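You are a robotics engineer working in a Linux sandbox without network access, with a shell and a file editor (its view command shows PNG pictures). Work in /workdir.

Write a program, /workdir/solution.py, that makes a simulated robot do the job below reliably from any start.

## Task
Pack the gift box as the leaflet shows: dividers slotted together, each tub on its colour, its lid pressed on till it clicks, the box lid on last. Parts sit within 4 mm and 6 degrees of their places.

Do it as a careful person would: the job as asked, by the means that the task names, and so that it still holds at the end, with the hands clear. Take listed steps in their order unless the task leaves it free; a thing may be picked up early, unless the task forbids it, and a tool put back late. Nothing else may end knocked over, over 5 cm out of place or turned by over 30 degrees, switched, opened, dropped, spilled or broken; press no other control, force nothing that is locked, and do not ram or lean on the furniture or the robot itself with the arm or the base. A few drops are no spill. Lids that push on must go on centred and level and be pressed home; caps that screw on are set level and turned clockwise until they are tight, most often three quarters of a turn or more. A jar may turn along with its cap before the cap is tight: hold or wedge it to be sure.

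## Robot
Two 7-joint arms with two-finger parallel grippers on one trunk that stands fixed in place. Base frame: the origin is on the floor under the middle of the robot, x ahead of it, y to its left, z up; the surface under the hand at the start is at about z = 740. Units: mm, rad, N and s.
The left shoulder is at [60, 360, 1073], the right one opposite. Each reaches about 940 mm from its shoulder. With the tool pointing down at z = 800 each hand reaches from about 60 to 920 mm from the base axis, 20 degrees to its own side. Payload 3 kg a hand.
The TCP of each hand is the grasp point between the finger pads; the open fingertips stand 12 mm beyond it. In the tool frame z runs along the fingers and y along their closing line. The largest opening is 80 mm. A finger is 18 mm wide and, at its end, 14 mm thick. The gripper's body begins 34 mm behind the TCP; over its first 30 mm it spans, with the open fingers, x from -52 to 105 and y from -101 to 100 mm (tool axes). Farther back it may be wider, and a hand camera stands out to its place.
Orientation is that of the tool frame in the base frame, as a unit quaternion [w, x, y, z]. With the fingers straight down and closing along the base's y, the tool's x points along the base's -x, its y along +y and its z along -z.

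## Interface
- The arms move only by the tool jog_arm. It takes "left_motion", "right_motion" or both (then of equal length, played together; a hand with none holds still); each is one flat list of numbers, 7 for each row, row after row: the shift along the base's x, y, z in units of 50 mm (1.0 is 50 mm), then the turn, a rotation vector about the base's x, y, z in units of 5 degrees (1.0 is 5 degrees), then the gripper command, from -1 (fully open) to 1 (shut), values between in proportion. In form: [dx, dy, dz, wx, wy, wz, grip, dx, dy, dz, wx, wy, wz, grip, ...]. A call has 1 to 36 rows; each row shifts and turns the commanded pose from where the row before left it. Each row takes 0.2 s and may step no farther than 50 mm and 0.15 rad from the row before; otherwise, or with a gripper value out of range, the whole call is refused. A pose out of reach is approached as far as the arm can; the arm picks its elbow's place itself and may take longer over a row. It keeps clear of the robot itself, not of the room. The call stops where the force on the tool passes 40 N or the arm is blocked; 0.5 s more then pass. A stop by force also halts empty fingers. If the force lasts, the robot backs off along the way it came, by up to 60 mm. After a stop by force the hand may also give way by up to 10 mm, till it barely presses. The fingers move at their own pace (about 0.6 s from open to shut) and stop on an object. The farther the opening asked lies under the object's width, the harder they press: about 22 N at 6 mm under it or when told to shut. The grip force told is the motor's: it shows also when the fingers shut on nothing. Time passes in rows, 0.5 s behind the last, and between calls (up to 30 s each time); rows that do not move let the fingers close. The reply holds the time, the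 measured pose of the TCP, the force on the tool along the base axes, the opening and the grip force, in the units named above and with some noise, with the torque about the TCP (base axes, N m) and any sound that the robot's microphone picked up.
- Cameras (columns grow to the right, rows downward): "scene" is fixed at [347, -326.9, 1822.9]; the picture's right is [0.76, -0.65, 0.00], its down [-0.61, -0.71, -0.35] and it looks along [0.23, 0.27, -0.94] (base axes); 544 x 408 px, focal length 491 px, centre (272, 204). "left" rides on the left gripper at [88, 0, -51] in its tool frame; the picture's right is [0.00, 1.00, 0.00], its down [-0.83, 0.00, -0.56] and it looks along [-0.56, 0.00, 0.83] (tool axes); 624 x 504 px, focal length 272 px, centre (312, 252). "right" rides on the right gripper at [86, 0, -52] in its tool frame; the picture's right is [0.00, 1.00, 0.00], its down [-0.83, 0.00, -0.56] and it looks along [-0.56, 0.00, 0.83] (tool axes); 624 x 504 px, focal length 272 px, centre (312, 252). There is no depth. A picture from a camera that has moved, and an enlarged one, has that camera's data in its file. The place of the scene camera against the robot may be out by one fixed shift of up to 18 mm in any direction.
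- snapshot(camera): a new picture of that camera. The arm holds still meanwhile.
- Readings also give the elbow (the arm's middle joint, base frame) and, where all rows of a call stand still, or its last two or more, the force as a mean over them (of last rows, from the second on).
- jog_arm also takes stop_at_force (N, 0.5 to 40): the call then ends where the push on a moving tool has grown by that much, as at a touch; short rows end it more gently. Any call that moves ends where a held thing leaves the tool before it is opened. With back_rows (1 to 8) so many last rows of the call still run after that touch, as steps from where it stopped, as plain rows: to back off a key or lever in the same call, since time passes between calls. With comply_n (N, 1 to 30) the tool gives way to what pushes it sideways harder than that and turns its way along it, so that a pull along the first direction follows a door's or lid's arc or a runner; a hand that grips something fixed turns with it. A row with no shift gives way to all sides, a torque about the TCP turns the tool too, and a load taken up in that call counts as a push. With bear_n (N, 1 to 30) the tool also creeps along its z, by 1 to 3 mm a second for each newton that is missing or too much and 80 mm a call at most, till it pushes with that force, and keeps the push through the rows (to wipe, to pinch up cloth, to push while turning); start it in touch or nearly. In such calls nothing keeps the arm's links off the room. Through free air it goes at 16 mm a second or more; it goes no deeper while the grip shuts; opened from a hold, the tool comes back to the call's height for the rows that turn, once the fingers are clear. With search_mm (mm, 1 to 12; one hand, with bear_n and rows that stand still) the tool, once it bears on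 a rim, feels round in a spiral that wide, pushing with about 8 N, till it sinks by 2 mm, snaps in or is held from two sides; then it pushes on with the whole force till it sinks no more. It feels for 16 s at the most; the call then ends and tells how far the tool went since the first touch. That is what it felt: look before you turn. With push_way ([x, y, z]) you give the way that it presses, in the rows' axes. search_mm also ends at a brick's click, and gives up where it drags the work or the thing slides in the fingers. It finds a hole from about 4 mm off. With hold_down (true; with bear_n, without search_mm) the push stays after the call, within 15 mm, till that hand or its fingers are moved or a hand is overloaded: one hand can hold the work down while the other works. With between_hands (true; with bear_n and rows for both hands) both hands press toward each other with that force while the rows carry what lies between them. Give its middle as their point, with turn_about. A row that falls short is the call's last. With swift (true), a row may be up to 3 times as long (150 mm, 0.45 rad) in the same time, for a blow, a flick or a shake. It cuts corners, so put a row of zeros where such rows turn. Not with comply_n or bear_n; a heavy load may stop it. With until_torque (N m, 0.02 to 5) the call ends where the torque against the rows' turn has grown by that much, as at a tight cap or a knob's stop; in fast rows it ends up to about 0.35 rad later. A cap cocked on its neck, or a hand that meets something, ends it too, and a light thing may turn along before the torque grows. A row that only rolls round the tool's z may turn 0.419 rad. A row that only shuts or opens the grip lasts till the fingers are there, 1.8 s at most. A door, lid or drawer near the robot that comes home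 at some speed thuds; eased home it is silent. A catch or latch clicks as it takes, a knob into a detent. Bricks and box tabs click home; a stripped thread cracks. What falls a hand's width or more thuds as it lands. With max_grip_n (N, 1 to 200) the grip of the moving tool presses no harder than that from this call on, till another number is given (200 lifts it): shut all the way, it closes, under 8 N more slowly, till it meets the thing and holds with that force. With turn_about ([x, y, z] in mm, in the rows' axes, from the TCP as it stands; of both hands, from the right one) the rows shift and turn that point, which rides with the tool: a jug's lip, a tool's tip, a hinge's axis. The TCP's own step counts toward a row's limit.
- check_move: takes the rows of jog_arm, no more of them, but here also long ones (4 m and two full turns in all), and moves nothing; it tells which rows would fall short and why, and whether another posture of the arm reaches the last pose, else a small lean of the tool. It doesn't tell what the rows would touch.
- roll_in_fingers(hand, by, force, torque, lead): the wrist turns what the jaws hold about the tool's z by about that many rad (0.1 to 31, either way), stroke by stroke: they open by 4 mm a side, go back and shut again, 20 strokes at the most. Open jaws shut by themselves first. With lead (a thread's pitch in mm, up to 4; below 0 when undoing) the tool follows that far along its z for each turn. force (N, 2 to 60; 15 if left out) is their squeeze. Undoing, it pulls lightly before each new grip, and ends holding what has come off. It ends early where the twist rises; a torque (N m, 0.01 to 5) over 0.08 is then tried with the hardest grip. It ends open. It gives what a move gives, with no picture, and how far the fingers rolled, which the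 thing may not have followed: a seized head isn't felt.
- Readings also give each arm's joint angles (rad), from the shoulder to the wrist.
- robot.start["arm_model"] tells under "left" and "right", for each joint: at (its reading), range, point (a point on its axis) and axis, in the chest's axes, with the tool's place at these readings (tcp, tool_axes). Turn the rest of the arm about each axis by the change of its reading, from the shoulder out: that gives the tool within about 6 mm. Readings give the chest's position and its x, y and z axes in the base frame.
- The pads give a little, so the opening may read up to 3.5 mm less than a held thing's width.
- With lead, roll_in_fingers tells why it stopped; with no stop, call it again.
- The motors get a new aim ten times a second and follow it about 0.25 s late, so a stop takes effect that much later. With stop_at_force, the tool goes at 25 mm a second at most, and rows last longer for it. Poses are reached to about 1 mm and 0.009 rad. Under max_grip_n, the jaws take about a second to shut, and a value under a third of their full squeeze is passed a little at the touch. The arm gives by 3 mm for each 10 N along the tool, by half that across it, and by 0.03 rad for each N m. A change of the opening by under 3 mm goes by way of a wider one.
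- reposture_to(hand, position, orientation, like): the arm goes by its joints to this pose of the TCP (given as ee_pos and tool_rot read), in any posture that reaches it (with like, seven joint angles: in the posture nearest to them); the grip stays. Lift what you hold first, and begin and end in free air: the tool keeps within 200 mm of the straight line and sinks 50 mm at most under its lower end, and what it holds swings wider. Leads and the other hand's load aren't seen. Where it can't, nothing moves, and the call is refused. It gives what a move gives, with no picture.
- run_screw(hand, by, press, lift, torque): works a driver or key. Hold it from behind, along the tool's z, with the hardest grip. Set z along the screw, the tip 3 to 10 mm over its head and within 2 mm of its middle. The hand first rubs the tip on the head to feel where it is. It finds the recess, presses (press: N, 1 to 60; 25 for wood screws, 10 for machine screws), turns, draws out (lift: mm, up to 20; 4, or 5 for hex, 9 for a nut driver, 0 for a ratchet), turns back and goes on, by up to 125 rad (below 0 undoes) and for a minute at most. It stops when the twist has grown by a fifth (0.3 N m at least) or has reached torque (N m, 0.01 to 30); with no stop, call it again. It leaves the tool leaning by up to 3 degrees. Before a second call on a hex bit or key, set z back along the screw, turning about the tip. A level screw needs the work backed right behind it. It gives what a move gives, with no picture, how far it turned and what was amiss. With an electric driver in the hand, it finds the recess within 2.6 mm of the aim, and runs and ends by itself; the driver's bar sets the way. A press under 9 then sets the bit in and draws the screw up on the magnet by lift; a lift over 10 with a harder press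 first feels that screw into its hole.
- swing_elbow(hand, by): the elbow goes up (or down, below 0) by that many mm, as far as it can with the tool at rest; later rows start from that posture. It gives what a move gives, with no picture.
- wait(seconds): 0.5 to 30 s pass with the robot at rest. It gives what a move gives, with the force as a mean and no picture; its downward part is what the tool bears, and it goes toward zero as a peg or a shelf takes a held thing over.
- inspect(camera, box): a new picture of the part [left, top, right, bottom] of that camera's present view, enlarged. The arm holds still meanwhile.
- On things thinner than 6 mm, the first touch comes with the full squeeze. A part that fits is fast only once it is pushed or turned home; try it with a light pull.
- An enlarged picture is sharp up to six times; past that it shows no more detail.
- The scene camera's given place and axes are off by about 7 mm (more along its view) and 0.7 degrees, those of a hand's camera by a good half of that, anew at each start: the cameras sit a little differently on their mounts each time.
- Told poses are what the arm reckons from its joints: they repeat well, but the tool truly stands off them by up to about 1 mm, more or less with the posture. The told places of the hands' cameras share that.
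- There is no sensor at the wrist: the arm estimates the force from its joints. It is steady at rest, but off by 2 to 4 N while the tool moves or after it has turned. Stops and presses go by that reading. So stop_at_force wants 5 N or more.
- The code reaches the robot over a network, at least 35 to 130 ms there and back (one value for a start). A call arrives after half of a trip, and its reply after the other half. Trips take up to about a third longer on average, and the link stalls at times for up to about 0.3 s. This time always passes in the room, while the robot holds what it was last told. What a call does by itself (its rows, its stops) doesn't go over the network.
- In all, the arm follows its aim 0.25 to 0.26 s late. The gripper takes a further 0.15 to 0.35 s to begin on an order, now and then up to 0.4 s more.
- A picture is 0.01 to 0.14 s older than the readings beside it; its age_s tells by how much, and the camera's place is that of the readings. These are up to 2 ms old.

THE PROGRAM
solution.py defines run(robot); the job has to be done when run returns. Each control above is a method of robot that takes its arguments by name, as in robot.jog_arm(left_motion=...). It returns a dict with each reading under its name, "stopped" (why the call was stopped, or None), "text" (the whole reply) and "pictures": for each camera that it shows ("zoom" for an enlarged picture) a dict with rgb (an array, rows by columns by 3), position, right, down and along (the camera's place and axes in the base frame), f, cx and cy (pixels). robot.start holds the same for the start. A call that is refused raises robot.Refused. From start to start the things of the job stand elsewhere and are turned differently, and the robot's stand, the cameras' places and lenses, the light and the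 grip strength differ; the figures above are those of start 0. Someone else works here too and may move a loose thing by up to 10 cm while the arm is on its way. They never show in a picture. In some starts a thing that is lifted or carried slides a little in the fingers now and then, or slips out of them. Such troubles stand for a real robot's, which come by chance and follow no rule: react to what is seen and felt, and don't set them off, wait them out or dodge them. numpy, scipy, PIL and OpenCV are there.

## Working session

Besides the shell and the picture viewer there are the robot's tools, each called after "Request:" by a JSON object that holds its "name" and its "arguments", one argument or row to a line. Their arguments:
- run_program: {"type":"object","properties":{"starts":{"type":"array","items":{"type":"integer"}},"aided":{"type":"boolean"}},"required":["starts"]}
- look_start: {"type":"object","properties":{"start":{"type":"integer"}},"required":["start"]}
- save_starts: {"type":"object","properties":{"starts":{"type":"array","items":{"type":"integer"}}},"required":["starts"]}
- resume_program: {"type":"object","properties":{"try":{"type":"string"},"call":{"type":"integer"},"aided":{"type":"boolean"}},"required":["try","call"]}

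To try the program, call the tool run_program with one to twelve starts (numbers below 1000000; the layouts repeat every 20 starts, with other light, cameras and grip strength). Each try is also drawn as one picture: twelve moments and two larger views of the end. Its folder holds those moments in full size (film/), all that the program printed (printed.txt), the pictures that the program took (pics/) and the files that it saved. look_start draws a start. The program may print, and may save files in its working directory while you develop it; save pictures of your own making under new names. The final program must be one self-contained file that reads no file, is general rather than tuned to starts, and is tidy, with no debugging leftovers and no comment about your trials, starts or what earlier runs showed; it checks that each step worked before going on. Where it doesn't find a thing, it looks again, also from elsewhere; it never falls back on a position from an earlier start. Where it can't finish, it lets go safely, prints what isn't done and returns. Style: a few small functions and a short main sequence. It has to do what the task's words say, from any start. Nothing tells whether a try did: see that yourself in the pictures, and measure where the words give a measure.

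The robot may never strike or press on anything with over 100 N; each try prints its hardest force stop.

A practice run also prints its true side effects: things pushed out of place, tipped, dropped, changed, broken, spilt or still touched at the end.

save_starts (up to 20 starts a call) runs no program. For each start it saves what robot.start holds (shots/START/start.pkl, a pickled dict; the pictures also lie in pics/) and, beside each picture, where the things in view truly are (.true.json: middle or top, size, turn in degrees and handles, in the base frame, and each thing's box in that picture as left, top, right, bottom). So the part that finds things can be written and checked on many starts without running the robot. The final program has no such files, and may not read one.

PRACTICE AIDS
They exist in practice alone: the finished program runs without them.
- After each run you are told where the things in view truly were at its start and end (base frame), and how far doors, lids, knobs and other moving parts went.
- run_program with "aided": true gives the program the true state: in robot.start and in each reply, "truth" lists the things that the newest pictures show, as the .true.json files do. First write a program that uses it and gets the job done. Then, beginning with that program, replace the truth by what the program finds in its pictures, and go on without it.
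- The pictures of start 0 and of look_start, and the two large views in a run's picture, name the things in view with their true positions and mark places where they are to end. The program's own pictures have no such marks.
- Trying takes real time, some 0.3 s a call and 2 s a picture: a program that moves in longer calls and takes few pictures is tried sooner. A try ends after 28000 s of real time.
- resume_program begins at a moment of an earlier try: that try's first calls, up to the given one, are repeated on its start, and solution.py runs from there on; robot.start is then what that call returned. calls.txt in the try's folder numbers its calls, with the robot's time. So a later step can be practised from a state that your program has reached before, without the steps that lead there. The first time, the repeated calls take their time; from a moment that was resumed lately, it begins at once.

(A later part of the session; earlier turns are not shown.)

```bash
cd /workdir; cat src/a_geometry.py src/b_parts.py src/c_vision.py
```

```text
"""Packs the gift box: dividers, tubs, tub lids and the box lid, in the leaflet's order.

Every part is found in the hand cameras' pictures by fitting its outline.  A pose is a 4x4
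matrix in the base frame; lengths are in mm and angles in degrees.
"""
from contextlib import suppress
from copy import copy
from dataclasses import dataclass, replace
from itertools import product

import cv2
import numpy as np
from numpy.linalg import inv, norm
from scipy.ndimage import binary_erosion, gaussian_filter1d
from scipy.optimize import least_squares, linear_sum_assignment
from scipy.spatial.transform import Rotation

# ---------------------------------------------------------------- poses

TABLE = 740.0


def shift(x=0.0, y=0.0, z=0.0):
    pose = np.eye(4)
    pose[:3, 3] = x, y, z
    return pose


def turn(x=0.0, y=0.0, z=0.0):
    pose = np.eye(4)
    pose[:3, :3] = Rotation.from_rotvec([x, y, z], degrees=True).as_matrix()
    return pose


def step(six):
    return shift(*six[:3]) @ turn(*six[3:])


def apply(pose, points):
    return np.asarray(points, float) @ pose[:3, :3].T + pose[:3, 3]


def where(pose):
    return pose[:3, 3]


def heading(pose):
    return np.degrees(np.arctan2(pose[1, 0], pose[0, 0]))


def tilt(pose):
    return np.degrees(np.arccos(np.clip(pose[2, 2], -1, 1)))


def angle(a, b):
    """The turn between two poses."""
    return np.degrees(Rotation.from_matrix(a[:3, :3].T @ b[:3, :3]).magnitude())


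def gap(a, b):
    """Level distance between two poses."""
    return norm(where(a)[:2] - where(b)[:2])


def tool_at(point, yaw=0.0, pitch=0.0):
    """Fingers down; the camera looks towards yaw, more steeply the greater the pitch."""
    return shift(*point) @ turn(z=yaw) @ turn(y=180 + pitch)


# ---------------------------------------------------------------- the parts

# Colours are (log red/green, log green/blue), which shade hardly changes.
WOOD, RED, GOLD, STEEL = (0.22, 0.32), (0.90, 0.0), (0.24, 0.68), (0.0, 0.0)
TUB_COLOURS = {"pistachio": (-0.41, 0.50), "walnut": (-0.27, -0.28), "almond": (0.60, 0.36),
               "date": (0.26, -0.47), "cashew": (0.06, 0.14), "raisin": (0.18, 0.90)}
DARKER, LIGHTER = -1, 1     # in place of a colour: compared with what is round it
FLOOR = 4.0                 # height of the box floor, and of the trays' floors
CELLS = [(x, y) for y in (-68.0, 0.0, 68.0) for x in (34.0, -34.0)]


def ring(radius, z, x=0.0, y=0.0):
    angles = np.linspace(0, 2 * np.pi, 48, endpoint=False)
    return np.c_[x + radius * np.cos(angles), y + radius * np.sin(angles), np.full(48, z)]


def block(x, y, z):
    return np.array([(a, b, c) for a in x for b in y for c in z], float)


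@dataclass(frozen=True, eq=False)
class Shape:
    """A thing as convex pieces (corner points, colour); its origin is under its middle."""
    name: str
    pieces: tuple
    rounding: float = 0.0   # radius of its corners, seen from above
    slots: tuple = ()       # the middles of a divider's slots, as (x, z)

    @property
    def points(self):
        return np.vstack([corners for corners, _ in self.pieces])

    @property
    def size(self):
        """Half its length, half its width, and its height."""
        return self.points.max(0)

    @property
    def colour(self):
        return self.pieces[0][1]

    @property
    def middle(self):
        return shift(z=self.size[2] / 2)

    @property
    def flip(self):
        return self.middle @ turn(x=180) @ inv(self.middle)

    def seen_from(self, frame):
        return replace(self, pieces=tuple((apply(inv(frame), corners), colour) for corners, colour in self.pieces))

    def body(self):
        return replace(self, pieces=tuple(piece for piece in self.pieces if np.ptp(piece[0][:, 2]) > 0))

    def face(self):
        """The flat pieces that mark its top."""
        return replace(self, pieces=tuple(piece for piece in self.pieces if np.ptp(piece[0][:, 2]) == 0))

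    def top_edge(self):
        """What shows of a divider against the box's floor, which has its colour."""
        return replace(self, pieces=((self.points[self.points[:, 2] > 0], LIGHTER),))


def tub_shape(name):
    body = np.vstack([ring(26, 0.5), ring(26.1, 33.5), ring(23.6, 41.8)])
    return Shape(name + " tub", ((body, TUB_COLOURS[name]), (ring(22.1, 41.8), DARKER)), 26)


def divider_shape(name, length, *slots):
    return Shape(name + " divider", ((block((-length / 2, length / 2), (-1, 1), (0, 26)), GOLD),), slots=slots)


BOX = Shape("box", ((block((-71, 71), (-105, 105), (FLOOR, 30)), RED),))
BOX_LID = Shape("box lid", ((block((-75.4, 75.4), (-109.3, 109.3), (0, 37.5)), RED),
                            (block((-75.4, 75.4), (-7, 7), (37.5,)), GOLD)))
BOW = Shape("bow", ((block((-16, 16), (-38, 38), (38, 55)), GOLD),))
DIVIDERS = LONG, SHORT = divider_shape("long", 202, (-34, 20), (34, 20)), divider_shape("short", 134, (0, 6))
TUBS = {name: tub_shape(name) for name in TUB_COLOURS}
LID = Shape("tub lid", ((ring(21, 10.2), STEEL),
                        (np.vstack([ring(27.1, 0), ring(27.1, 10.3), ring(26.4, 11)]), GOLD)), 27)
TABLE_TOP = Shape("table", ((block((-2000, 2000), (-2000, 2000), (0,)), WOOD),))
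TRAY = Shape("tray", ((np.vstack([ring(14, z, x, y) for x in (-73.5, 73.5) for y in (-108.5, 108.5)
                                  for z in (2, 13)]), STEEL),), 14)


# ---------------------------------------------------------------- seeing

OUTLINE_POINTS = 120


def chroma(rgb):
    logs = np.log(rgb + 6.0)
    return np.stack([logs[..., 0] - logs[..., 1], logs[..., 1] - logs[..., 2]], -1)


def colour_cast(rgb):
    """How far the camera's colours are off, judged by the wooden table."""
    colours, wood = chroma(cv2.blur(rgb.astype(np.float32), (5, 5)))[::4, ::4].reshape(-1, 2), WOOD
    for width in (0.2, 0.12, 0.12):
        wood = np.median(colours[norm(colours - wood, axis=1) < width], axis=0)
    return np.nan_to_num(wood - WOOD)


def hand_pieces(opening):
    """The fingers and the hand's body as convex pieces in the tool frame."""
    pieces = [block((-30, 30), (-101, 101), (-60, -35))]
    for side in (-1, 1):
        pad, back, knee, root = side * (opening / 2 + np.array([0, 15, 20, 37]))
        pieces.append(block((-9, 9), (pad, back), (-8, 12)))
        pieces.append(np.vstack([block((-10, 10), (pad, back), (-4,)), block((-16, 16), (knee, root), (-45,))]))
    return pieces


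class View:
    """A picture with its camera's pose and a mask of what is in plain view."""

    def __init__(self, picture, mount, cast=0.0):
        self.told = shift(*picture["position"])
        axes = np.c_[picture["right"], picture["down"], picture["along"]]
        self.told[:3, :3] = Rotation.from_matrix(axes).as_matrix()
        self.camera = self.told @ mount
        self.f, self.centre = picture["f"], np.array([picture["cx"], picture["cy"]]) - 0.5
        self.rgb = cv2.GaussianBlur(picture["rgb"].astype(np.float32), (0, 0), 0.7)
        self.cast = cast
        self.clear = np.ones(self.rgb.shape[:2], np.float32)

    def project(self, points):
        local = (points - where(self.camera)) @ self.camera[:3, :3]
        return self.centre + self.f * local[..., :2] / np.maximum(local[..., 2:], 1.0)

    def without(self, blocks):
        """The same view, less what these convex blocks hide."""
        view = copy(self)
        view.clear = self.clear.copy()
        for corners in blocks:
            if np.max((corners - where(self.camera)) @ self.camera[:3, 2]) > 1:
                hull = cv2.convexHull(np.clip(self.project(corners), -30000, 30000).astype(np.int32))
                cv2.fillConvexPoly(view.clear, hull, 0.0)
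        return view

    def unshaded(self):
        """The same view in even brightness, free of the glints and shadows on bare steel."""
        view = copy(self)
        view.rgb = 120 * (self.rgb + 6) / (self.rgb + 6).mean(2, keepdims=True) - 6
        return view

    def read(self, pixels):
        """Colours at a 2-D array of pixels, and whether each is in plain view."""
        pixels = pixels.astype(np.float32)
        rgb = cv2.remap(self.rgb, pixels, None, cv2.INTER_LINEAR, borderMode=cv2.BORDER_REPLICATE)
        return rgb, cv2.remap(self.clear, pixels, None, cv2.INTER_NEAREST) > 0

    def colours(self, points):
        rgb, seen = self.read(self.project(points))
        return chroma(rgb) - self.cast, seen

    def scale(self, pose):
        """Pixels to a millimetre at this pose."""
        return self.f / max((where(pose) - where(self.camera)) @ self.camera[:3, 2], 20.0)


def outline(view, pose, corners):
    """Points on a convex piece's outline (its own frame), with the outward normals in the picture."""
    pixels = view.project(apply(pose, corners))
    first = cv2.convexHull(pixels.astype(np.float32), returnPoints=False)[:, 0]
    second = np.roll(first, -1)
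    along = pixels[second] - pixels[first]
    length = norm(along, axis=1)
    counts = np.maximum(1, np.round(OUTLINE_POINTS * length ** 0.6 / np.sum(length ** 0.6))).astype(int)
    side = np.repeat(np.arange(len(first)), counts)
    share = np.concatenate([(np.arange(n) + 0.5) / n for n in counts])[:, None]
    normals = np.c_[along[:, 1], -along[:, 0]] / np.maximum(length, 1e-6)[:, None]
    return corners[first][side] * (1 - share) + corners[second][side] * share, normals[side]


def edges(view, pose, piece, reach):
    """Looks up to reach pixels across a piece's outline for the edge where its colour ends."""
    points, normals = outline(view, pose, piece[0])
    offsets = np.arange(-reach - 4, reach + 4.1, 0.5)
    pixels = view.project(apply(pose, points))[:, None] + offsets[:, None] * normals[:, None]
    rgb, seen = view.read(pixels)
    if piece[1] in (DARKER, LIGHTER):
        brightness = np.log(gaussian_filter1d(rgb.mean(2), 1.0, axis=1) + 10)
        rise = 10 * piece[1] * (brightness[:, 5:-7] - brightness[:, 7:-5])
    else:
        unlike = gaussian_filter1d(norm(chroma(rgb) - view.cast - piece[1], axis=2), 1.5, axis=1)
        rise = (unlike[:, 12:] - unlike[:, :-12]) / (0.25 + unlike[:, :-12])
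    slope = norm(gaussian_filter1d(rgb, 1.2, axis=1, order=1), axis=2)[:, 6:-6]
    slope /= 20 + gaussian_filter1d(rgb.mean(2), 6, axis=1)[:, 6:-6]
    strength = slope * np.clip(rise + 0.1, 0, 1)
    best = 1 + np.argmax((strength * np.exp(-0.7 * (offsets[6:-6] / reach) ** 2))[:, 1:-1], axis=1)
    rows = np.arange(len(best))
    before, peak, after = (strength[rows, best + i] for i in (-1, 0, 1))
    nudge = np.clip((after - before) / np.maximum(2 * peak - before - after, 1e-6) / 4, -0.25, 0.25)
    found = pixels[rows, best + 6] + nudge[:, None] * normals
    weight = np.clip(peak / 0.02, 0, 1) * (peak >= np.maximum(before, after))
    visible = seen[rows, best + 2] & seen[rows, best + 10]
    return points[visible], normals[visible], found[visible], weight[visible]


def fit(views, shape, pose, freedom, doubt=8.0):
    """Refines a pose, good to doubt mm, by the shape's edges in these views.

    freedom: how far it may be off along and about its own axes.  Returns the pose and its
    match, the share of the outline that lies on edges."""
    start, six, freedom = pose, np.zeros(6), np.maximum(freedom, 1e-4)
    scale = max(view.scale(pose) for view in views)
    for reach in np.geomspace(max(doubt * scale, 3), 3, 6).round():
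        measured = [(view, *edges(view, pose, piece, reach)) for view in views for piece in shape.pieces]
        weight = np.concatenate([m[4] for m in measured])
        if len(weight) < 12:
            return start, 0.0

        def misses(six):
            moved = start @ step(six)
            return np.concatenate([np.sum((view.project(apply(moved, points)) - found) * normals, 1)
                                   for view, points, normals, found, _ in measured])

        slopes = np.stack([(misses(six + d) - misses(six)) / 0.01 for d in 0.01 * np.eye(6)], 1) * freedom
        for softness in (reach / 2, reach / 3, reach / 4):
            miss = misses(six)
            trust = weight / (1 + (miss / softness) ** 2) ** 2 / softness ** 2 / 4
            six -= freedom * np.linalg.solve(slopes.T * trust @ slopes + np.eye(6),
                                             slopes.T * trust @ miss + six / freedom)
        pose = start @ step(six)
    expected = max(len(weight), 0.4 * OUTLINE_POINTS * len(measured))
    return pose, float(np.sum(weight * (np.abs(misses(six)) < 1.0 + 0.3 * scale)) / expected)


def best_of(fits):
    return max(fits, key=lambda pose_and_match: pose_and_match[1])


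def refit(views, shape, pose, freedom, doubt=5.0, turns=(turn(),)):
    """Like fit, but a poor match gives way to a clearly better one begun from around the pose."""
    first = fit(views, shape, pose, freedom, doubt)
    if first[1] > 0.6:
        return first
    offsets = product(*[(-0.8 * far, 0, 0.8 * far) if far > 2.5 else (0,) for far in freedom[:3]])
    best = best_of(fit(views, shape, pose @ shift(*offset) @ turned, freedom, doubt)
                   for offset, turned in product(offsets, turns))
    return best if best[1] > first[1] + 0.12 else first


def stencil(shape, yaw, cell):
    """The edges of the shape's top, seen from above, as complex numbers of twice their direction."""
    half = int(norm(shape.size[:2]) / cell) + 4
    marks = np.zeros((2 * half + 1,) * 2, np.complex64)
    for corners, _ in shape.pieces:
        top = apply(turn(z=yaw), corners[corners[:, 2] > corners[:, 2].max() - 0.5]) / cell + half
        top = cv2.convexHull(top[:, :2].astype(np.float32))[:, 0]
        for a, b in zip(top, np.roll(top, -1, 0)):
            along = complex(*(b - a))
            places = np.linspace(a, b, int(2 * abs(along)) + 1, endpoint=False).round().astype(int)
            np.add.at(marks, tuple(places.T), -along ** 2 / abs(along) / len(places))
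    return marks / np.abs(marks).sum()


def candidates(view, shape, level, region, yaws, count):
    """The poses within a region (x0, x1, y0, y1) where edges of its colour are most like the shape's top."""
    cell = 2.0
    border = int(norm(shape.size[:2]) / cell) + 4
    xs, ys = (np.arange(low - cell * border, high + cell * border, cell) for low, high in (region[:2], region[2:]))
    grid = np.stack(np.meshgrid(xs, ys, [level + shape.size[2]], indexing="ij"), -1)[:, :, 0]
    rgb, seen = view.read(view.project(grid))
    width = np.clip(0.5 * norm(np.subtract(shape.colour, WOOD)), 0.15, 0.3)
    likeness = np.exp(-np.sum((chroma(rgb) - view.cast - shape.colour) ** 2, 2) / width ** 2)
    slope_x, slope_y = np.gradient(cv2.GaussianBlur(np.log(rgb + 10), (0, 0), 0.6), axis=(0, 1))
    slope = slope_x + 1j * slope_y
    field = np.sum(slope ** 2, 2) / (np.sum(np.abs(slope) ** 2, 2) + 0.005)
    field *= (0.15 + cv2.dilate(likeness, np.ones((3, 3)))) * binary_erosion(seen, iterations=2)
    scores = np.array([sum(cv2.filter2D(np.float32(part(field)), -1, np.float32(part(marks))) for part in (np.real, np.imag))
                       for marks in (stencil(shape, yaw, cell) for yaw in yaws)])[:, border:-border, border:-border]
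    best, found = scores.max(0), []
    while len(found) < count and best.max() > 0.06:
        i, j = np.unravel_index(best.argmax(), best.shape)
        found.append(shift(xs[i + border], ys[j + border], level) @ turn(z=yaws[scores[:, i, j].argmax()]))
        cv2.circle(best, (int(j), int(i)), 6, -1.0, -1)
    return found


def has_its_colour(view, shape, pose):
    """Whether the colour just inside the outline is the shape's own rather than another thing's."""
    points, normals = outline(view, pose, shape.pieces[0][0])
    inwards = np.array([2, 3])[:, None, None] * max(0.7 * view.scale(pose), 1.0) * normals
    rgb, seen = view.read(view.project(apply(pose, points)) - inwards)
    if not seen.any():
        return False
    colour = np.median(chroma(rgb[seen]), axis=0) - view.cast
    known = np.array([shape.colour, WOOD, RED, STEEL, *TUB_COLOURS.values()])
    distances = np.min([norm(colour - depth * known, axis=1) for depth in np.linspace(0.6, 1.1, 6)], axis=0)
    return distances[0] < max(distances.min() + 0.05, 0.15)


def has_its_length(view, shape, pose):
    """Whether the gold of a standing divider ends where this one's should."""
    along = np.linspace(-120, 120, 121)
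    colours, seen = view.colours(apply(pose, block(along, (0,), (17,)))[None])
    gold = norm(colours - GOLD, axis=2) < norm(colours - WOOD, axis=2)
    return np.sum(seen & (gold == (np.abs(along) < shape.size[0]))) > 0.9 * np.sum(seen)


def is_it(view, shape, pose, match):
    """Whether a fitted outline truly belongs to a thing of this shape."""
    if shape in DIVIDERS:
        return match > 0.3 and has_its_length(view, shape, pose)
    return match > 0.43 and has_its_colour(view, shape, pose)


def find(view, shape, level, region, yaws=(0,), count=8):
    """The poses of the things of this shape that stand within a region, the best match first."""
    freedom = [8, 8, 1, 0, 0, 4 * (len(yaws) > 1)]
    fits = [fit([view], shape, pose, freedom) for pose in candidates(view, shape, level, region, yaws, count)]
    found, apart = [], 16 if shape in DIVIDERS else 25
    for pose, match in sorted(fits, key=lambda pair: -pair[1]):
        if is_it(view, shape, pose, match) and all(gap(pose, other) > apart for other in found):
            found.append(pose)
    return found
```

```bash
cd /workdir; cat src/d_arm.py src/e_bench.py
```

```text
# ---------------------------------------------------------------- moving

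SAFE = TABLE + 100          # the empty fingers clear everything here


class Setback(Exception):
    """A step that did not work out."""


def need(condition, complaint):
    if not condition:
        raise Setback(complaint)


class Arm:
    """One arm with its gripper and its camera."""

    def __init__(self, robot, name, side):
        self.robot, self.name, self.side = robot, name, side
        self.shoulder = shift(60, 360 * side, 1073)
        self.reply, self.opening, self.clicks = robot.start, 80.0, 0
        self.load = None        # the part that it has taken
        self.taken_at = None    # the tool's pose where it took it
        self.mount, self.cast = np.eye(4), colour_cast(robot.start["pictures"][name]["rgb"])

    @property
    def pose(self):
        w, x, y, z = self.reply[self.name + "_tool_rot"]
        pose = shift(*self.reply[self.name + "_ee_pos"])
        pose[:3, :3] = Rotation.from_quat([x, y, z, w]).as_matrix()
        return pose

    @property
    def width(self):
        return self.reply[self.name + "_gripper_width"]

    def hand(self):
        return [apply(self.pose, piece) for piece in hand_pieces(self.width)]

    def way_to(self, goal):
        turning = Rotation.from_matrix(goal[:3, :3] @ self.pose[:3, :3].T).as_rotvec(degrees=True)
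        return np.r_[where(goal) - where(self.pose), turning]

    def jog(self, way, shares, **options):
        """Goes the way in rows of these shares; returns why it was stopped, if it was."""
        rows = [[*share * way[:3] / 50, *share * way[3:] / 5, 1 - self.opening / 40] for share in shares]
        for first in range(0, len(rows), 36):
            motion = [float(number) for row in rows[first:first + 36] for number in row]
            self.reply = self.robot.jog_arm(**{self.name + "_motion": motion}, **options)
            self.clicks += "snap" in str(self.reply.get("heard"))
            if self.reply["stopped"]:
                break
        return self.reply["stopped"]

    def move(self, goal):
        """Goes straight to a pose through free air, easing in and out, and gently with a load."""
        way = self.way_to(goal)
        count = int(max(norm(way[:3]) / (16 if self.load else 31.5), norm(way[3:]) / 5)) + 2
        shares = np.diff(1 - np.cos(np.linspace(0, np.pi, count + 1))) / 2
        stopped = self.jog(way, [*shares, 0])
        need(not stopped, f"the {self.name} hand was stopped: {stopped}")

    def settle(self, goal):
        """Goes to a pose and corrects what it is off."""
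        for _ in range(3):
            self.move(goal)
            way = self.way_to(goal)
            if norm(way[:2]) < 1.0 and abs(way[2]) < 1.5 and norm(way[3:]) < 0.6:
                break
        need(norm(way) < 3, f"the {self.name} hand does not reach")

    def feel(self, goal, force):
        """Goes slowly to a pose; returns whether it met something on the way."""
        way = self.way_to(goal)
        count = int(norm(way[:3]) / 2.5) + 1
        return bool(self.jog(way, [1 / count] * count + [0], stop_at_force=force))

    def rise(self, height):
        if where(self.pose)[2] < height:
            self.move(shift(z=height - where(self.pose)[2]) @ self.pose)

    def withdraw(self, goal):
        """Goes to a pose high over the bench and brings in the elbow, which wanders outwards."""
        self.rise(SAFE)
        try:
            self.move(goal)
        finally:
            angles = np.array(self.reply[self.name + "_joint angles"])
            if abs(angles[2]) > 0.15:
                angles[[0, 2, 4]] = angles[0] + angles[2], 0, 0
                self.reply = self.robot.reposture_to(
                    hand=self.name, position=self.reply[self.name + "_ee_pos"],
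                    orientation=self.reply[self.name + "_tool_rot"], like=angles.tolist())

    def fingers(self, opening, squeeze=200):
        self.opening = opening
        self.jog(np.zeros(6), [0, 0, 0], max_grip_n=squeeze)

    def look(self):
        picture = self.robot.snapshot(camera=self.name)["pictures"][self.name]
        return View(picture, self.mount, self.cast).without(self.hand())


# ---------------------------------------------------------------- the bench

TURNS = np.arange(-30, 31, 3)
ON_TABLE = [6, 6, 0.5, 0, 0, 3]
BOX_REGION = (400, 800, -250, 200)


class Bench:
    """The two arms and what is known of the box."""

    def __init__(self, robot):
        self.troubles = Setback, robot.Refused
        self.left, self.right = Arm(robot, "left", 1), Arm(robot, "right", -1)
        self.box = shift(590, -30, TABLE)
        self.cells = {}     # each tub's cell, in the box's frame
        self.packed = []    # the parts that are in the box
        self.fallen = {}    # the shapes that have slipped out, each with what stood about before it did

    def near_box(self, x, y, z):
        return where(self.box) + [x, y, z]

    def fixtures(self):
        """The box and what is in it, as (shape, pose)."""
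        return [(BOX, self.box)] + [(part.shape, self.box @ part.seat) for part in self.packed]

    def other(self, arm):
        return self.right if arm is self.left else self.left

    def park(self, arm):
        aside = tool_at((600, where(self.box)[1] + 380 * arm.side, TABLE + 260))
        if norm(arm.way_to(aside)) > 20:
            arm.withdraw(aside)

    def survey(self, arm, attempt):
        """A picture of this arm's half of the table, from another place at each attempt."""
        x, y, pitch = [(-40, 270, 15), (20, 350, 25), (-110, 170, 5)][attempt % 3]
        self.park(self.other(arm))
        arm.rise(SAFE)
        arm.opening = 80
        arm.withdraw(tool_at(self.near_box(x, (y if arm.side > 0 else -70 - y), 320), 0, pitch))
        return arm.look()

    def refind_box(self, views):
        """Follows the box, which may have been moved."""
        def fitted(pose):
            hidden = [apply(pose @ part.seat, part.shape.points) for part in self.packed]
            return refit([view.without(hidden) for view in views], BOX, pose, ON_TABLE)

        pose, match = fitted(self.box)
        if match < 0.4:
            guesses = candidates(views[-1], BOX, TABLE, BOX_REGION, TURNS, 3)
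            pose, match = best_of([(pose, match), *map(fitted, guesses)])
        need(match > 0.4, "the box is not where it was")
        self.box = pose


def find_box(view):
    """The empty box, as it seems to stand to a camera that may sit askew."""
    fits = [fit([view], BOX, pose, [10, 10, 8, 0.5, 0.5, 5], 14) for pose in candidates(view, BOX, TABLE, BOX_REGION, TURNS, 2)]
    need(fits and best_of(fits)[1] > 0.4, "the box is not to be seen")
    return best_of(fits)[0]


def read_spots(view, box):
    """Which tub belongs in which cell, by the colours on the box's floor."""
    colours = [np.median(view.colours(apply(box, ring(20, FLOOR, *cell))[None])[0][0], axis=0) for cell in CELLS]
    names, unlike = list(TUB_COLOURS), np.array(colours)[:, None] - list(TUB_COLOURS.values())
    cells, tubs = linear_sum_assignment(np.sum(unlike ** 2, axis=2))
    return {names[tub]: shift(*CELLS[cell], FLOOR) for cell, tub in zip(cells, tubs)}


def calibrate(bench, arm):
    """Finds how the camera truly sits on the hand, from three looks at the empty box."""
    sights, marks = [], np.vstack([BOX.points, [(*cell, FLOOR) for cell in CELLS]])
    for x, y, z, yaw, pitch in [(-40, 0, 160, 0, 5), (-30, 0, 200, -45, -5), (20, 20, 160, -90, 15)]:
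        arm.move(tool_at(bench.near_box(x, y * arm.side, z), yaw * arm.side, pitch))
        view = arm.look()
        pose = find_box(view)
        bench.cells = bench.cells or read_spots(view, pose)
        spots = [(apply(cell, ring(27, 0)), TUB_COLOURS[name]) for name, cell in bench.cells.items()]
        pose, match = fit([view], replace(BOX, pieces=(*BOX.pieces, *spots)), pose, [10, 10, 8, 1, 1, 5], 6)
        need(match > 0.55, "the box is not seen clearly")
        sights.append((view, view.project(apply(pose, marks))))

    def misses(guess):
        for view, _ in sights:
            view.camera = view.told @ step(guess[:6])
        box = shift(*guess[6:8], TABLE) @ turn(z=guess[8])
        return np.ravel([view.project(apply(box, marks)) - pixels for view, pixels in sights])

    best = least_squares(misses, [0, 0, 0, 0, 0, 0, *where(pose)[:2], heading(pose)])
    need(np.std(best.fun) < 1.5, "the looks at the box disagree")
    arm.mount, bench.box = step(best.x[:6]), shift(*best.x[6:8], TABLE) @ turn(z=best.x[8])


def get_ready(bench, attempt):
    for arm in (bench.right, bench.left):
        arm.rise(TABLE + 220)
        bench.park(arm)
    bench.cells = {}
    bench.box = shift(*where(find_box(bench.survey(bench.left, attempt + 2)))[:2], TABLE)
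    for arm in (bench.right, bench.left):
        bench.park(bench.other(arm))
        calibrate(bench, arm)


def standing(view, shape, region, trays):
    """The round things of a shape in view, each at the height of the table or of the tray under it."""
    found = []
    for pose in find(view, shape, TABLE + FLOOR / 2, region, count=14 if shape is LID else 6):
        on_tray = any(np.all(np.abs(where(inv(tray) @ pose)[:2]) < TRAY.size[:2]) for tray in trays)
        found.append(fit([view], shape, shift(*where(pose)[:2], TABLE + FLOOR * on_tray), [4, 4, 0, 0, 0, 0], 3)[0])
    return found


def loose_things(bench, arm, attempt):
    """What stands round the box on this arm's side, as (shape, pose)."""
    view = bench.survey(arm, attempt).without([apply(bench.box, block((-71, 71), (-105, 105), (0, 52)))])
    x, y, _ = where(bench.box)
    region = (x - 300, x + 380, *((y - 250, y + 700) if arm is bench.left else (y - 750, y + 100)))
    trays = find(view.unshaded(), TRAY, TABLE, region, TURNS, 3)
    things = [(TRAY, pose) for pose in trays]
    if arm is bench.left:
        for shape in set(TUBS.values()) - {part.shape for part in bench.packed}:
            things += [(shape, pose) for pose in standing(view, shape, region, trays)[:1]]
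    else:
        things += [(LID, pose) for pose in standing(view, LID, region, trays)]
        for pose in find(view, BOX_LID, TABLE, region, TURNS, 3)[:1]:
            things += [(BOX_LID, pose), (BOW, pose)]
    return things


def dividers_in_rack(bench, attempt):
    """The loose dividers, as (shape, pose)."""
    bench.park(bench.right)
    bench.left.opening = 80
    bench.left.move(tool_at(bench.near_box(*[(40, 280, 190), (90, 330, 230), (0, 230, 160)][attempt % 3]), 0, 5))
    view, (x, y, _) = bench.left.look(), where(bench.box)
    return [(shape, pose) for shape in DIVIDERS
            for pose in find(view, shape, TABLE + 8, (x, x + 300, y + 150, y + 450), TURNS - 90, 12)]
```

```bash
cd /workdir; cat src/f_handling.py src/g_fallen.py
```

```text
# ---------------------------------------------------------------- picking and placing


@dataclass(frozen=True, eq=False)
class Part:
    """A thing that goes into the box, and how it is handled."""
    shape: Shape
    seat: np.ndarray        # its place in the box's frame
    arm: Arm
    tool: np.ndarray        # the tool's pose in its frame
    width: float            # what the gripper reads when it holds it
    opening: float          # the gripper's opening round it
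    depth: float            # how far it sinks into its place
    lookout: tuple          # from where it is looked at, as a shift of the tool in its frame
    side_view: tuple = ()   # the other camera's view of it: yaw, distance and how far under it to aim
    sag: float = 0.0        # room left under it on the way, in case an end swings down
    on: "Part" = None       # the packed part that it clicks on to
    among: list = ()        # the things that stood round it when it was taken, as (shape, pose)

    def in_hand(self):
        return abs(self.arm.width - self.width) < min(2, self.width / 2)


def clearance(points, shape, pose):
    """How near these points come to a standing thing; of a tray or the box only the rim counts."""
    local = apply(inv(pose), points)
    beyond = np.abs(local[:, :2]) - shape.size[:2] + shape.rounding
    outside = norm(np.maximum(beyond, 0), axis=1) + np.minimum(beyond.max(1), 0) - shape.rounding
    if shape in (TRAY, BOX):
        outside = np.abs(outside + 2.75) - 2.75
    return np.maximum(outside, 2 * (local[:, 2] - shape.size[2])).min()


def room_for(part, pose, obstacles, enough):
    """The room that the hand has when it takes the part at this pose; more than enough does not count."""
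    edge = part.opening / 2
    hand = np.vstack([block((-9, 0, 9), np.outer((-1, 1), np.linspace(part.width / 2 + 2, edge + 14, 7)).ravel(), (12,)),
                      block((-12, 12), (-edge - 24, edge + 24), (-18,)),
                      block((-32, 0, 32), np.linspace(-100, 100, 11), (-34,)),
                      block((60, 80, 105), (-20, 20), (-34,))])
    return min([enough, *(clearance(apply(pose @ part.tool, hand), *thing) for thing in obstacles)])


def roomiest(part, pose, obstacles):
    """A round part's pose, turned so that the hand has most room to take it, and that room."""
    poses = [shift(*where(pose)) @ turn(z=-part.arm.side * (45 + yaw)) for yaw in sorted(range(-85, 86, 5), key=abs)]
    return best_of((pose, room_for(part, pose, obstacles, 7)) for pose in poses)


def leaning(part, *poses):
    """The round part, held with the fingers leaning forward as far as it takes to reach these poses."""
    lean = np.clip((max(gap(pose, part.arm.shoulder) for pose in poses) - 780) / 3.5, 0, 15)
    return replace(part, tool=shift(z=lean / 8) @ part.tool @ turn(y=-lean))


def upright(pose):
    """The pose of a part that may lean, once the fingers have set it straight."""
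    return shift(*apply(pose, (0, 0, 13))) @ shift(z=-13) @ turn(z=heading(pose))


def sight(part, pose):
    """Looks at a loose part from close by till it is seen where it was expected; returns its pose."""
    leans = (-8, 0, 8) if part.shape in DIVIDERS else (0,)
    freedom = [6, 6, 0.3, max(leans) / 2, 0, 0 if part.shape.rounding else 3]
    part.arm.opening = part.opening
    for _ in range(4):
        part.arm.move(pose @ shift(*part.lookout) @ part.tool)
        view, expected = part.arm.look(), pose
        pose, match = refit([view], part.shape, pose, freedom, 8, [turn(x=lean) for lean in leans])
        need(match > 0.4 and has_its_colour(view, part.shape, pose), f"the {part.shape.name} is not where it was")
        pose = upright(pose)
        if gap(pose, expected) < 3:
            return pose
    raise Setback(f"the {part.shape.name} does not lie still")


def nudge(part, pose):
    """Slides a lid, under the shut fingertips, to where the fingers can get round it."""
    def room(goal):
        return min(roomiest(part, goal, part.among)[1], *(clearance(apply(goal, LID.points), *thing) for thing in part.among))

    arm, way = part.arm, max(ring(16, 0)[::4], key=lambda way: room(shift(*way) @ pose))
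    touch = sight(part, pose) @ tool_at((0, 0, LID.size[2] + 12))
    arm.opening = 0
    arm.settle(shift(z=10) @ touch)
    need(arm.feel(shift(z=-5) @ touch, 5), "the fingers missed the tub lid")
    arm.jog(np.r_[way, 0, 0, 0], [1 / 8] * 8 + [0], bear_n=6)
    arm.rise(SAFE)


def grasp(part, pose):
    arm = part.arm
    arm.opening = part.opening
    goal = pose @ part.tool
    arm.settle(goal @ shift(z=-22))
    need(not arm.feel(goal, 8) or norm(arm.way_to(goal)[:3]) < 3.5, f"the fingers met something beside the {part.shape.name}")
    arm.fingers(0)
    if not part.in_hand():
        arm.fingers(part.opening)
        raise Setback(f"the fingers missed the {part.shape.name}")
    arm.load, arm.taken_at = part, goal


def pick(part, pose):
    grasp(part, pose)
    part.arm.rise(where(part.arm.pose)[2] + part.lookout[2] + part.sag + 4)


def look_over(bench, part, pose):
    """Brings the hand to its lookout over this pose of the part; returns the views of it."""
    arm, other, pose = part.arm, bench.other(part.arm), pose @ shift(*part.lookout)
    arm.move(pose @ part.tool)
    if not part.side_view:
        return [arm.look()]
    yaw, distance, under = part.side_view
    tool = tool_at((0, 0, 0), heading(bench.box) + yaw, -24)
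    aim = apply(tool, np.array([86, 0, -52]) + distance * np.array([-0.56, 0, 0.83]))
    other.move(shift(*where(pose) - aim) @ shift(z=-under) @ tool)
    return [arm.look().without(other.hand()), other.look().without(arm.hand())]


def as_held(part, views):
    """The part with the tool where it truly is on it, for it may have slid or swung in the fingers."""
    arm, swings = part.arm, [turn(y=angle) for angle in range(-18, 19, 6)]
    need(part.in_hand(), f"the {part.shape.name} slipped out")
    pose, match = refit(views, part.shape.seen_from(part.tool), arm.pose, [8, 0.5, 8, 0.3, 6, 0.3], 12, swings)
    need(match > 0.35, f"the {part.shape.name} is not seen in the hand")
    slide = inv(pose) @ arm.pose
    if part.shape in DIVIDERS and norm(where(slide)) < 3.5 and tilt(slide) < 3:
        return part     # less than the view from the side can tell
    arm.taken_at = arm.taken_at @ slide
    return replace(part, tool=part.tool @ slide)


def press(arm, clicks):
    """Presses the held lid down till there have been more than so many clicks."""
    outward = np.r_[(where(arm.pose) - where(arm.shoulder))[:2] / gap(arm.pose, arm.shoulder), 0]
    for depth in (9, 14):
        if arm.clicks == clicks:
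            push = -depth * (np.array([0, 0, 1]) + 0.35 * outward)     # the arm gives outwards under the load
            arm.feel(shift(*push) @ arm.pose, 30)
            arm.move(shift(*-0.85 * push) @ arm.pose)


def place(bench, part):
    """Sets the held part into its seat, or clicks it on to the packed part under that, and lets go."""
    arm, on, target, clicks = part.arm, part.on, bench.box @ part.seat, part.arm.clicks
    for aside in (0, 1.5, -1.5, 0, 2.5, -2.5):
        views, expected = look_over(bench, part, shift(z=part.sag) @ target), target
        part = as_held(part, views)
        views = [view.without([apply(arm.pose @ inv(part.tool), part.shape.points)]) for view in views]
        bench.refind_box(views)
        target = bench.box @ part.seat
        if gap(target, expected) > 10:
            continue
        if on:
            under, match = refit(views, on.shape, bench.box @ on.seat, [4, 4, 0.3, 0, 0, 0])
            need(match > 0.35, f"the {on.shape.name} is not in its place")
            target[:2, 3] = where(under)[:2]
        goal = target @ shift(x=aside * (part.shape in DIVIDERS)) @ part.tool
        arm.settle(shift(z=part.depth + 6) @ goal)
        arm.feel(shift(z=-4) @ goal, 7)
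        need(part.in_hand(), f"the {part.shape.name} slipped out")
        down = where(arm.pose)[2] < where(goal)[2] + 5
        if down and on:
            press(arm, clicks)
        if arm.clicks > clicks if on else down:
            return let_go(arm)
        arm.rise(where(goal)[2] + part.depth + 6)
    raise Setback(f"the {part.shape.name} does not go into its place")


def let_go(arm):
    """Opens by stages, for a part may cling to a finger that leaves it at once."""
    arm.fingers(0, squeeze=5)
    for wider in (3, 7):
        arm.fingers(min(arm.width + wider, 80))
    arm.load = None
    arm.rise(SAFE)


def put_back(bench, arm):
    """Returns what the hand still holds to where it was taken, or notes that it has fallen."""
    if arm.load:
        arm.fingers(0)
    if arm.load and arm.width > 1:
        arm.rise(where(arm.taken_at)[2] + 100)
        arm.move(shift(z=100) @ arm.taken_at)
        arm.feel(shift(z=-2) @ arm.taken_at, 7)
        let_go(arm)
    elif arm.load:
        bench.fallen[arm.load.shape], arm.load = arm.load.among, None


# ---------------------------------------------------------------- parts that have fallen

LEVELS = TABLE + np.array([2, 18, 34])      # what a part may lie on: the table, a rim, the box


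def ways_to_lie(shape):
    """The poses in which a part rests on a level surface, with the yaws at which each looks different."""
    yaws = np.arange(0, 180, 12 if shape.rounding else 4)
    upright_way = np.eye(4), (0,) if shape.rounding else yaws
    if shape in (LID, BOX_LID):
        return [upright_way]
    return [upright_way, (shift(z=shape.size[1]) @ turn(x=90) @ inv(shape.middle), yaws)]


def ground_plan(shape, lying):
    """The outline of a lying part from above, at the height where it is widest."""
    points = apply(lying, shape.body().points)
    points[:, 2] = points[np.argmax(points[:, 0] + 0.01 * points[:, 2]), 2]
    return replace(shape, pieces=((points, shape.colour),))


def fit_freely(views, shape, pose, doubt):
    """Like fit, for a part's body that may lean any way."""
    middle, match = fit(views, shape.body().seen_from(shape.middle), pose @ shape.middle,
                        [doubt, doubt, doubt, 12, 12, 0 if shape.rounding else 5], doubt)
    return middle @ inv(shape.middle), match


def search(bench, arm, shape, others):
    """Where a part may have come to lie, other than where the others stand; the likeliest place first."""
    views = []
    for x, y, z in [(-20, 320, 280), (20, 160, 240), (-20, 0, 240)]:
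        arm.move(tool_at(bench.near_box(x, y * arm.side, z), 0, 15))
        views.append(arm.look())
    x, y, _ = where(bench.box)
    region = (x - 280, x + 280, *sorted((y - 220 * arm.side, y + 600 * arm.side)))
    fits = [fit_freely(views, shape, pose @ lying, 10)
            for (lying, yaws), view, level in product(ways_to_lie(shape), views, LEVELS)
            for pose in candidates(view, ground_plan(shape, lying), level, region, yaws, 8 if shape is LID else 4)]
    found, taken = [], [apply(pose @ shape.middle, (0, 0, 0)) for kind, pose in others if kind is shape]
    for pose, _ in sorted(fits, key=lambda pair: -pair[1]):
        middle = where(pose @ shape.middle)
        if all(norm(middle - other) > 10 for other in taken) and any(has_its_colour(view, shape.body(), pose) for view in views):
            found.append(pose)
            taken.append(middle)
    return found


def shows_its_top(views, shape, pose):
    """How much these views tell that the part's top is where this pose has it."""
    if shape.slots:
        lines = np.array([apply(pose, block(x + np.arange(-5, 6), (0,), (z,))) for x, z in shape.slots])
        return np.mean([np.ptp(np.log(view.read(view.project(lines))[0] + 10), axis=1) for view in views])
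    cameras = [apply(inv(pose @ shape.middle @ shape.middle), where(view.camera)) for view in views]
    return sum(fit([view], shape.face(), pose, [0.5, 0.5, 0.5, 1, 1, 0], 2)[1] - 0.45
               for view, camera in zip(views, cameras) if camera[2] > 0.25 * norm(camera))


def examine(arm, shape, pose):
    """Looks at a fallen part from three sides; returns its pose, the right way up, and the match."""
    views, above = [], where(pose @ shape.middle) + [-50, 0, 70 + 0.6 * shape.size[:2].max()]
    for yaw in (35, -45, -125):
        arm.move(tool_at(above, yaw * arm.side))
        views.append(arm.look())
    leans = [shape.middle @ turn(x, y) @ inv(shape.middle) for x, y in product((-25, 0, 25), repeat=2)]
    pose, _ = best_of(fit_freely(views, shape, pose @ lean @ flip, 10) for lean, flip in product(leans, (np.eye(4), shape.flip)))
    pose, match = fit_freely(views, shape, max(pose, pose @ shape.flip, key=lambda way: shows_its_top(views, shape, way)), 3)
    return pose, match * any(has_its_colour(view, shape.body(), pose) for view in views)


def mirrored(bench, part):
    """The part as the other arm would put it in."""
    side_view = part.side_view and (-part.side_view[0], *part.side_view[1:])
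    seat = shift(*where(part.seat)) @ turn(z=-heading(part.seat))
    return replace(part, arm=bench.other(part.arm), seat=seat, side_view=side_view)


def holds_on(part):
    """The ways to hold a part: as usual, and those that leave the usual one free for the other hand."""
    shape, side = part.shape, part.arm.side
    if shape in DIVIDERS:
        flat = [shift(shape.size[0] - 12, 0, 13) @ turn(x=x) @ tool_at((0, 0, 10), 180) for x in (-90, 90)]
        return [part, *(replace(part, tool=tool, width=26, opening=40) for tool in flat)]
    if shape is BOX_LID:
        return [part]
    holds = [part, replace(part, tool=turn(z=180 - 70 * side) @ shape.flip @ part.tool)]
    return holds if shape is LID else [*holds, replace(part, tool=shift(z=13) @ turn(y=-90) @ tool_at((0, 0, 4)))]


def best_hold(part, pose, obstacles):
    """The hold on a fallen part that leaves the hand upright and most room, and the part's pose for it."""
    usual, choices = tool_at((0, 0, 0), -45 * part.arm.side), []
    for hold, yaw in product(holds_on(part), range(0, 360, 5 if part.shape.rounding else 180)):
        turned = pose @ turn(z=yaw)
        lean, twist = 180 - tilt(turned @ hold.tool), angle(turned @ hold.tool, usual)
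        if lean < 50 and twist < (135 if part.shape.rounding and hold is part else 181):
            room = room_for(hold, turned, [*obstacles, (TABLE_TOP, shift(z=TABLE - 4))], 5)
            choices.append((hold, room - lean / 10 - twist / 100 + 2 * (hold is part), turned))
    need(choices, f"there is no way to take the {part.shape.name}")
    hold, _, turned = best_of(choices)
    return hold, turned


def hand_over(bench, held, part):
    """Passes a part from the hand that holds it somehow to the other one, which takes it as usual."""
    giver, taker = held.arm, part.arm
    turns = [(tool_at((0, 0, 0), -90 * hold.arm.side, -45) @ inv(hold.tool))[:3, :3] for hold in (held, part)]
    pose = shift(*bench.near_box(-60, 0, 190))
    pose[:3, :3] = Rotation.from_matrix(turns).mean().as_matrix()
    giver.rise(TABLE + 170)
    giver.move(tool_at(where(giver.pose), -45 * giver.side))
    giver.settle(pose @ held.tool)
    taker.opening = part.opening
    taker.move(pose @ part.tool @ shift(z=-90))
    grasp(part, giver.pose @ inv(held.tool))
    taker.taken_at = bench.box @ part.seat @ part.tool
    let_go(giver)
    giver.move(giver.pose @ shift(z=-90))
    bench.park(giver)


def retrieve(bench, part):
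    """Takes up a part that may lie anyhow; returns it as it is held in the end."""
    arm, shape = part.arm, part.shape
    things = bench.fixtures() + loose_things(bench, arm, 0)
    for guess in search(bench, arm, shape, [*bench.fixtures(), *bench.fallen.get(shape, ())])[:3]:
        pose, match = examine(arm, shape, guess)
        if match > 0.45:
            break
    else:
        raise Setback(f"the {shape.name} is nowhere to be seen")
    obstacles = [(kind, at) for kind, at in things if kind in (TRAY, BOX) or gap(at, pose @ shape.middle) > 20]
    held, pose = best_hold(part, pose, obstacles)
    arm.opening = held.opening
    arm.move(tool_at(where(arm.pose), -45 * arm.side))
    arm.move(pose @ held.tool @ shift(z=-90))
    pick(held, pose)
    bench.fallen.pop(shape, None)
    if held is not part:
        part = mirrored(bench, part)
        hand_over(bench, held, part)
    return part
```

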